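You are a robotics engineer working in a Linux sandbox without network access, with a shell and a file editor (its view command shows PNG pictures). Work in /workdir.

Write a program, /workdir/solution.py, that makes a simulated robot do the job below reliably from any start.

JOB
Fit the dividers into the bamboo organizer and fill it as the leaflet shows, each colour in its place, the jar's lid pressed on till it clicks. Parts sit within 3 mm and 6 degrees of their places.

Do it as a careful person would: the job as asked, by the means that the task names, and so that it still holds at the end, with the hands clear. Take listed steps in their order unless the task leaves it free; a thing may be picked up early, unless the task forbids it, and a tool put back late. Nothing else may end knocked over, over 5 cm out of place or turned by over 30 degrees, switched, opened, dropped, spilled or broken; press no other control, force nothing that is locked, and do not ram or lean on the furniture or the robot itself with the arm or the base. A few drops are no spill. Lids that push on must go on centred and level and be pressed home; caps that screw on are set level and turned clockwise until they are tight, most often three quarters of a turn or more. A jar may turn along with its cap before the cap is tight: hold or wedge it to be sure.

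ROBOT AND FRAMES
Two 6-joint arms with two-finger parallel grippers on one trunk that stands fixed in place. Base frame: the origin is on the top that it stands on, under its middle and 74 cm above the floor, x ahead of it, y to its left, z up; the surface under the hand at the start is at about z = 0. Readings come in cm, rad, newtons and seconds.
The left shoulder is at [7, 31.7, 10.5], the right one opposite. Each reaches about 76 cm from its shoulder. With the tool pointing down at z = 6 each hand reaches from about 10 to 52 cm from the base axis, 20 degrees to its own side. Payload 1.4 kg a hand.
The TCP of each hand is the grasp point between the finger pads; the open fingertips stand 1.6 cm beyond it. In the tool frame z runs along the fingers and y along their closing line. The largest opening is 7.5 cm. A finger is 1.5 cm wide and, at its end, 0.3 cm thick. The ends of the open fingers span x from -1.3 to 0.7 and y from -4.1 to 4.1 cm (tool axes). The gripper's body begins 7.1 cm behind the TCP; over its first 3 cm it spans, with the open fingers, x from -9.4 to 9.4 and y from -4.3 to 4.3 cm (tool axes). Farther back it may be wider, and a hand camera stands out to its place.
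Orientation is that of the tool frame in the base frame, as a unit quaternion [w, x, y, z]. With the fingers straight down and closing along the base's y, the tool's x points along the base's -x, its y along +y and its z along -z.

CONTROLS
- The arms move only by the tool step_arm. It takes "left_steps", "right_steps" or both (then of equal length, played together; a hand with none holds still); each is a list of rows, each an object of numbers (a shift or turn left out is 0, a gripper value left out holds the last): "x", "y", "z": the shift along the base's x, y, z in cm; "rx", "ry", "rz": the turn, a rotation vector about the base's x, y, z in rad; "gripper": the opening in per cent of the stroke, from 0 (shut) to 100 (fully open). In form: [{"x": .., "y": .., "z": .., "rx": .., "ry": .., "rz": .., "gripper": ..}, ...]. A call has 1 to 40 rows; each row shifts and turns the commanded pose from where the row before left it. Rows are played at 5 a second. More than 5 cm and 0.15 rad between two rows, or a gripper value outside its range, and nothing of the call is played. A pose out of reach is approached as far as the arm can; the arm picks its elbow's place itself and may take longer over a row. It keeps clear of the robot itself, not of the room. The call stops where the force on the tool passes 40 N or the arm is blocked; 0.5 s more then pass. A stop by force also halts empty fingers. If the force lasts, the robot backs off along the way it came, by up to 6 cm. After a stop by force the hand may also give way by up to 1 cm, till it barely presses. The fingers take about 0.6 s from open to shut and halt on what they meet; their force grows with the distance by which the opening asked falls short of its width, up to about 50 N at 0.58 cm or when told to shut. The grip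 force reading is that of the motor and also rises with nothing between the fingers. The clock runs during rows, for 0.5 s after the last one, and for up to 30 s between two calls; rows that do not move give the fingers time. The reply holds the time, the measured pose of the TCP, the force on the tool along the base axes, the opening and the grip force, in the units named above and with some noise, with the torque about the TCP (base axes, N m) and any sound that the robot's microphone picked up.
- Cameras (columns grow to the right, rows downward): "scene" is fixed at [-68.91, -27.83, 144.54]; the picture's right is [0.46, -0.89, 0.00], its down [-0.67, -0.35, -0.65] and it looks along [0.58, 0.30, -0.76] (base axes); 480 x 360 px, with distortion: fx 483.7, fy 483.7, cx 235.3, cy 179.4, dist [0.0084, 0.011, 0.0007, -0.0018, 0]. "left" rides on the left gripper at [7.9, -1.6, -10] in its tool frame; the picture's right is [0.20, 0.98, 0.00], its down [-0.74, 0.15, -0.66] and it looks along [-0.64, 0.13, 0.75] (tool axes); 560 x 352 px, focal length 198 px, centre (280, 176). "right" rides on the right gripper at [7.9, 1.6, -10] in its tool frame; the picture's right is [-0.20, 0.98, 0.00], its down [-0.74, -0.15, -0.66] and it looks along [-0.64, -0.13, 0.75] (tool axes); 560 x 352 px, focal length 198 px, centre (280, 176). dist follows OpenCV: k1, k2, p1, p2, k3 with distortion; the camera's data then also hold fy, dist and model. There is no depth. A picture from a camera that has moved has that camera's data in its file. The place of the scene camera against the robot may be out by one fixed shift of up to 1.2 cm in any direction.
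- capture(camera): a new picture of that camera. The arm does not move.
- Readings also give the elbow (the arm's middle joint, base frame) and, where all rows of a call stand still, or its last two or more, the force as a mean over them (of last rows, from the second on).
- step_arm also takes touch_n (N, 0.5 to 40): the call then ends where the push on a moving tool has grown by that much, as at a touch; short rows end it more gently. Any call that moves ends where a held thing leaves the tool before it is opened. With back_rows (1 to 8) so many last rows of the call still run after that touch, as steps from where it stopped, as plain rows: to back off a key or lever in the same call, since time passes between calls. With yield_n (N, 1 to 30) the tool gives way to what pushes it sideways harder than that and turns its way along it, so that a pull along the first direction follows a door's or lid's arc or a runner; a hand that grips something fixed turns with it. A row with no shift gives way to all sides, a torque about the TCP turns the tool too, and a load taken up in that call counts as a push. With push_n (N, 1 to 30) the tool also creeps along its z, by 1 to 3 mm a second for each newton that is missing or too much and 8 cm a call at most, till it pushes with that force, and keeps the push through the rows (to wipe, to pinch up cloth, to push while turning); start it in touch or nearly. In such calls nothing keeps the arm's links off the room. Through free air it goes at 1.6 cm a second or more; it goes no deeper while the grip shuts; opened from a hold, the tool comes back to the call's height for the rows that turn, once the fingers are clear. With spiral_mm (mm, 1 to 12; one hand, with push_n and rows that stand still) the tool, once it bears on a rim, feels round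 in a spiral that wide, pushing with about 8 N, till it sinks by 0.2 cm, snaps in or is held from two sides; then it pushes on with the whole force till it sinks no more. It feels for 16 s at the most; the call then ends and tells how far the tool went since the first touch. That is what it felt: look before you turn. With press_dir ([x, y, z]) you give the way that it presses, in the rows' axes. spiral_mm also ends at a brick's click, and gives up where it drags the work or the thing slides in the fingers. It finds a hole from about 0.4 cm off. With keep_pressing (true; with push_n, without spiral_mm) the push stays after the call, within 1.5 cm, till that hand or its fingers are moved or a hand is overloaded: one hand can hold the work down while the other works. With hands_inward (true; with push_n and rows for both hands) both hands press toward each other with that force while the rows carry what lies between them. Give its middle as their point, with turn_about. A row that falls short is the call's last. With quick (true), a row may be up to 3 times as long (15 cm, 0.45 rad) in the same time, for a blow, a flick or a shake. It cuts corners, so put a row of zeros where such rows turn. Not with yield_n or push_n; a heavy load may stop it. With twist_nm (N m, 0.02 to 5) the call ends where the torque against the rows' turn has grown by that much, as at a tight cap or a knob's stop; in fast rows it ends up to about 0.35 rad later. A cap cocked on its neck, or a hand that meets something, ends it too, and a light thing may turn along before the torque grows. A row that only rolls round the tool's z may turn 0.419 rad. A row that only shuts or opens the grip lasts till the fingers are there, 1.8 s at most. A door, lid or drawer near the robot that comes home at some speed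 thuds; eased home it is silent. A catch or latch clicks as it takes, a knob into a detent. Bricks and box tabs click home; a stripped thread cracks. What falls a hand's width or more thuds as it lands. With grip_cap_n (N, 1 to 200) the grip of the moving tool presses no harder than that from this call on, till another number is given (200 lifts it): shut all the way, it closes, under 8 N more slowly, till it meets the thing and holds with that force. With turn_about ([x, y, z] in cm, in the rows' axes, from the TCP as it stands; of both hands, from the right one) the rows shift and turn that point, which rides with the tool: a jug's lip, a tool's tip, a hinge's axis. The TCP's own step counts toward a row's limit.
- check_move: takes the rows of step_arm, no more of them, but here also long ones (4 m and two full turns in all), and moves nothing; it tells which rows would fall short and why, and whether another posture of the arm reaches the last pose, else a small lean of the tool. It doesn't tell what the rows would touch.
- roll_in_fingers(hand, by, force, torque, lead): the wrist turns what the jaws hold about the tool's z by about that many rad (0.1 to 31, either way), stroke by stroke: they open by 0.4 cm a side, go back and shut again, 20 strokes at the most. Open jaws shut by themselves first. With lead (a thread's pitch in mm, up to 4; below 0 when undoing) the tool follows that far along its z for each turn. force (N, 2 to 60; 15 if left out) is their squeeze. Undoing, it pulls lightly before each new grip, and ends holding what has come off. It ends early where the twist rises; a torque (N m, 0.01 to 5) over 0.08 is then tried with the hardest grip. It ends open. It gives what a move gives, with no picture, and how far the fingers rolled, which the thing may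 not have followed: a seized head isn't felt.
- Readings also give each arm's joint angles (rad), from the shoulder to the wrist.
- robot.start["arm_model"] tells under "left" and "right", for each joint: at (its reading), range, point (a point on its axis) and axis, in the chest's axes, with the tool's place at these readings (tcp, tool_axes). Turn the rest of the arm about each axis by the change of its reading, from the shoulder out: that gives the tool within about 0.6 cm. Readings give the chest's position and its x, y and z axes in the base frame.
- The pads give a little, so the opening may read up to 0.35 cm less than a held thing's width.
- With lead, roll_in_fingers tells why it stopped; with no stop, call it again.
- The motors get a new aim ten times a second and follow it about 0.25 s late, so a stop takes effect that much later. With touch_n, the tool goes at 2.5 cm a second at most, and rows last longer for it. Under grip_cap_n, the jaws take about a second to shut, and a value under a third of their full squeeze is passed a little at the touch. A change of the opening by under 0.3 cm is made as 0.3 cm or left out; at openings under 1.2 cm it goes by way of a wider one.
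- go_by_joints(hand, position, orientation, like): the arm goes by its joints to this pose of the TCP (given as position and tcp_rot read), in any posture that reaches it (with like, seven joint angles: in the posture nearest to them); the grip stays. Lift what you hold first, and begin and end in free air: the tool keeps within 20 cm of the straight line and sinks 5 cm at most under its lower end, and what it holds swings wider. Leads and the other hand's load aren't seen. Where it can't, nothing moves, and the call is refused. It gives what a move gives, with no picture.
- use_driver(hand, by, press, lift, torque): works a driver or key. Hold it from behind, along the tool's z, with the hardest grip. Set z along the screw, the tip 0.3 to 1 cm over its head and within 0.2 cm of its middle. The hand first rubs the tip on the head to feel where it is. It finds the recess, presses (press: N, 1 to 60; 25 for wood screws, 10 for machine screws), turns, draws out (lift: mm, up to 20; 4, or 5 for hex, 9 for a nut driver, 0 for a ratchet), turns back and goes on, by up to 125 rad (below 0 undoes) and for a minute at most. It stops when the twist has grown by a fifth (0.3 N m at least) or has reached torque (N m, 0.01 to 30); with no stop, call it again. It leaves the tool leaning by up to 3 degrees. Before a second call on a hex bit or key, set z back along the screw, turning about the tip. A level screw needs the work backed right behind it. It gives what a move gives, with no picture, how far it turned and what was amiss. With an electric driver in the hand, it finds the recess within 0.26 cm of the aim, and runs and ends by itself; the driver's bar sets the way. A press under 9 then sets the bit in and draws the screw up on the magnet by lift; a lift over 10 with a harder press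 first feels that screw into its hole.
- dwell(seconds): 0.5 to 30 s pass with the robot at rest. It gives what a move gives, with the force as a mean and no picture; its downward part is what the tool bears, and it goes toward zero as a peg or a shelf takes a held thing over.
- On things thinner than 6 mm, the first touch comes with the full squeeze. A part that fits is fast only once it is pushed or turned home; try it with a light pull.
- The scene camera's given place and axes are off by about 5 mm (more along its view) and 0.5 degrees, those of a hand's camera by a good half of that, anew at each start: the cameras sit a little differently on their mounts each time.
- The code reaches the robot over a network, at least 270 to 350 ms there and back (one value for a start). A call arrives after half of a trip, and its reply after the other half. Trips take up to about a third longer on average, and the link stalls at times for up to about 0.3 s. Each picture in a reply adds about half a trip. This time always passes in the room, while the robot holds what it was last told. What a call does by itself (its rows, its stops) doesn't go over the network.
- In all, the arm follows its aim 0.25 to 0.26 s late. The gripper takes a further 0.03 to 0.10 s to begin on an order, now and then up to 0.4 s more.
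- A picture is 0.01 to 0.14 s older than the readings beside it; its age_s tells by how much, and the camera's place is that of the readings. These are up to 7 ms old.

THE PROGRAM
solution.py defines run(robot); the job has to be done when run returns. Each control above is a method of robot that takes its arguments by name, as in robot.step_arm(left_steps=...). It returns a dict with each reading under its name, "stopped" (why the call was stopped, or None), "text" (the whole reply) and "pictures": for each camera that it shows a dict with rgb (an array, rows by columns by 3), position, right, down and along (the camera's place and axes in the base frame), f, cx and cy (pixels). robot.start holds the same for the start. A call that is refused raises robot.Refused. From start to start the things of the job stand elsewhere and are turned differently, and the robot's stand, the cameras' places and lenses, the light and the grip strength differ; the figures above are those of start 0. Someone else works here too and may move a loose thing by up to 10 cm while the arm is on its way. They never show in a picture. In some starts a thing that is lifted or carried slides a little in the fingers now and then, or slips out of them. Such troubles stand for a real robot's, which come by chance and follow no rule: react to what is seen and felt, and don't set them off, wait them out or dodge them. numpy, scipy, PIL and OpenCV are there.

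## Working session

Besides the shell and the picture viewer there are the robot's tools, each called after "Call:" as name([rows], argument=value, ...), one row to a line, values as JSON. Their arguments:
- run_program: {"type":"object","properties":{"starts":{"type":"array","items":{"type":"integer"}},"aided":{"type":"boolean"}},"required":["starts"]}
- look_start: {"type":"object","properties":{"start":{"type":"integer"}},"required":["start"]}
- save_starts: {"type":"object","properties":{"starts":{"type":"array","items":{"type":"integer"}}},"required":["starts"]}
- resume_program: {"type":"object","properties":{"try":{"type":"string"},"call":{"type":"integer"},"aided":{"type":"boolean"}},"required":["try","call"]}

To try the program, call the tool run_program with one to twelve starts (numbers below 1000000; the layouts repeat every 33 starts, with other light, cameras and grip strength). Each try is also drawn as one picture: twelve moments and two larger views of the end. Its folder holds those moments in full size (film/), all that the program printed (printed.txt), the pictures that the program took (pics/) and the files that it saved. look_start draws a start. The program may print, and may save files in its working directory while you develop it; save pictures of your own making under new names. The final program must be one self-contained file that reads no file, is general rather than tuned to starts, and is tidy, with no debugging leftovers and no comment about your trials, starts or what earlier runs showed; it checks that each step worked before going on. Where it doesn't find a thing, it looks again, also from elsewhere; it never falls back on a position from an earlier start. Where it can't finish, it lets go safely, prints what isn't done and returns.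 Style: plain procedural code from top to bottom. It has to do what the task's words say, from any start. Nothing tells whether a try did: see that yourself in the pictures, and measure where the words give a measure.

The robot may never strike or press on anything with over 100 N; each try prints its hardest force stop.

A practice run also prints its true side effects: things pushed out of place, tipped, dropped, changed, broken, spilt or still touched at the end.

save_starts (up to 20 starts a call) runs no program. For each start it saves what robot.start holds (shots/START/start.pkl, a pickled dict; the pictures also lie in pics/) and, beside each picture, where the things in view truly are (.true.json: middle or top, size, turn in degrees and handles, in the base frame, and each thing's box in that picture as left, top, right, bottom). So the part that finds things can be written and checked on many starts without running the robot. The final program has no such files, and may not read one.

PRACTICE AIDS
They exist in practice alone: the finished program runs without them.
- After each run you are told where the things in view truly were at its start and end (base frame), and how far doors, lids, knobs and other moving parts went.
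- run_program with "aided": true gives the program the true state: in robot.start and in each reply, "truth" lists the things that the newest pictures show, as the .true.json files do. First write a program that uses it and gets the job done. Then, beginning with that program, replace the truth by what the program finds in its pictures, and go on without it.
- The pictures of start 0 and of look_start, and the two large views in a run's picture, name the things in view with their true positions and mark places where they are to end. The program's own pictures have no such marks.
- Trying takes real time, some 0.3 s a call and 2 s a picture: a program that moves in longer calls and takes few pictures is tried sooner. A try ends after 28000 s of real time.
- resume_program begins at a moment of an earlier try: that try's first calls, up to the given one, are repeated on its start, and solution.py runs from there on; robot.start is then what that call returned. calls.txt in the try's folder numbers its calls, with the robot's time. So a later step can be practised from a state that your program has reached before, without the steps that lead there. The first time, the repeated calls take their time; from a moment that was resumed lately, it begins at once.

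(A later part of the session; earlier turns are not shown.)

View /workdir/v/b.png

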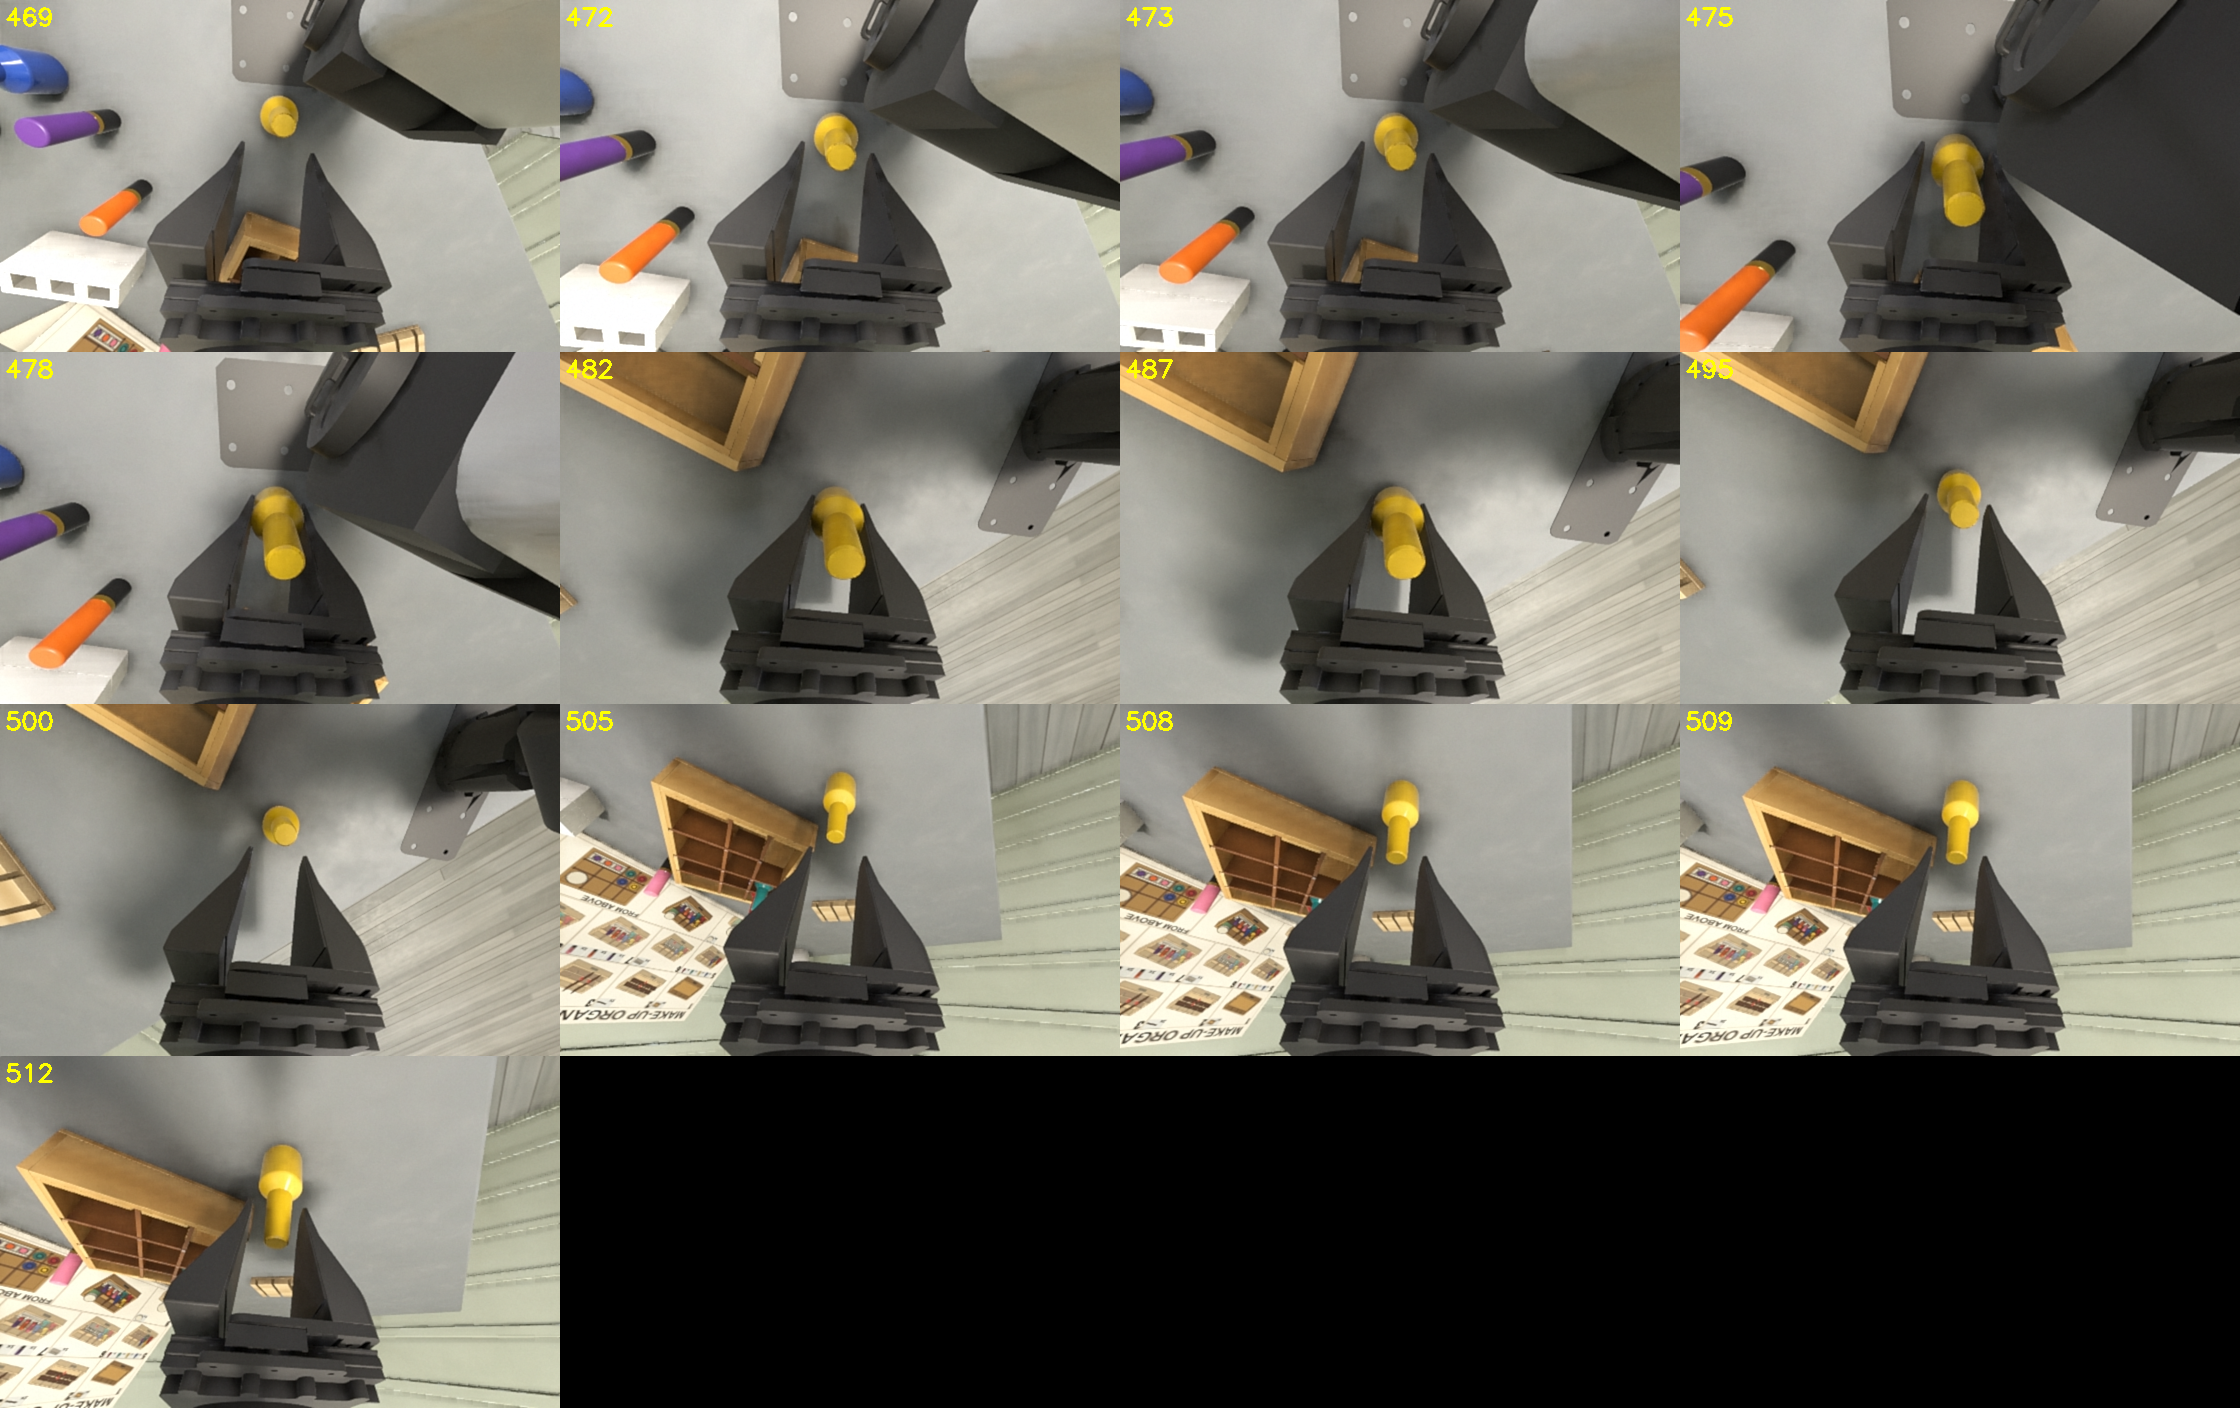

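```bash
cd /workdir; sed -n 1520,1568p solution.py; sed -n '2290,$p' solution.py | grep -n "grasp(\|def \|let_go()" | head -60; cmp final_054.py solution.py && echo unchanged; python3 -m py_compile solution.py && echo compiles
```

```text
def close_on(name, width, force, narrowest=0.0):
    """Close the fingers on a thing of this width. If they miss it, draw them back."""
    opening = S.opening
    send([{'gripper': 100 * narrowest / STROKE}] + [{}] * 4, grip_cap_n=force)
    if not width - 0.9 < S.opening < width + 0.5 or S.opening < 0.08:
        set_opening(opening)
        slide(place_of('hand') @ BACK)
        raise Trouble(f'the fingers missed the {name}')
    S.held, S.width = name, width


def grasp(name, grip, lift, width=None):
    """Close the fingers on a part and lift it. For an odd grip, which has its own width, they open less."""
    reach_for(name, grip, narrow_for(width) if width else wide_for(PARTS[name].width), lift)
    close_on(name, width or PARTS[name].width, 200 if name in DIVIDERS else 30)
    S.taken_from, S.grip = place_of(name), grip
    # The pads centre and square the part. It keeps only its offset in their plane.
    offset = to_twist(relative(name, 'hand') @ grip) * [1, 0, 1, 0, 1, 0]
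    set_frame(name, 'hand', from_twist(offset) @ inverse(grip), EXACT)
    loosen(name, [0.12, 0.01, 0.08, 0.004, 0.02, 0.003], relative('hand', name))
    slide(raised(place_of('hand'), lift), 0.5)
    look()


def let_go():
    """Open the fingers a little and draw them back from what they held."""
    name, S.held = S.held, None
    attach(name, None)
    send([{'gripper': 100 * loose_for(S.width) / STROKE}] + [{}] * 2)
    slide(place_of('hand') @ BACK, 0.6)


# ---------------------------------------------------------------- putting parts in

# A divider's stance is the depth of its leading end under the rim, that of its other end, and its shift forward.
# Its way into the grooves lists stances, each with the rows that lead to it and the sideways sweeps of the two ends.
LONG_WAY_IN = [((0.7, -0.8, -0.6), 4, (0, 0)),
               ((0.75, -0.6, 0.1), 3, (0, 0)),
               ((0.8, -0.5, 0.55), 24, (0.55, 0.55)),
               ((0.8, 0.2, 0.5), 5, (0, 0)),
               ((0.9, 0.6, 0.45), 20, (0, 0.55))]
CROSS_WAY_IN = [((0.6, -0.8, -0.15), 4, (0, 0)),
                ((0.65, -0.6, 0.25), 3, (0, 0)),
                ((0.8, 0.45, 0.45), 10, (0, 0.15))]
# Offsets from the seat at which a part is tried, one after the other.
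SEAT_OFFSETS = pose([0, -0.1, 0.1, 0.2, -0.2], [0, 0.1, -0.12, 0.2, -0.2])

2:def locate(name, view, near):
32:def search_for(name):
51:def rests_for(name):
65:def slots_for(name):
69:def best_rest(name, rests, costs, held):
77:def set_down(name, rests, costs):
92:    let_go()
99:def put_aside(name):
105:def level(name):
126:def stands_upright(name):
130:def odd_grips(name):
151:def shift(name, away_from=None):
165:    grasp(name, grips[row, turn], lift_for(name), [width for width, some, _ in sets for _ in some][row])
169:def clear_round(name):
189:def go_and_look_from(radius, azimuth, height, tilt):
194:def missing():
198:def survey():
236:def near_seat(name):
243:def sits_well(name, tolerance):
248:def inspect(name):
269:def recover():
293:def pick_up(name):
298:                return grasp(name, choose_grip(name), lift_for(name))
312:def see_to(name):
341:def prepare():
358:def out_of_place():
369:def leave():
378:            let_go()
384:def run(robot):
unchanged
compiles
```

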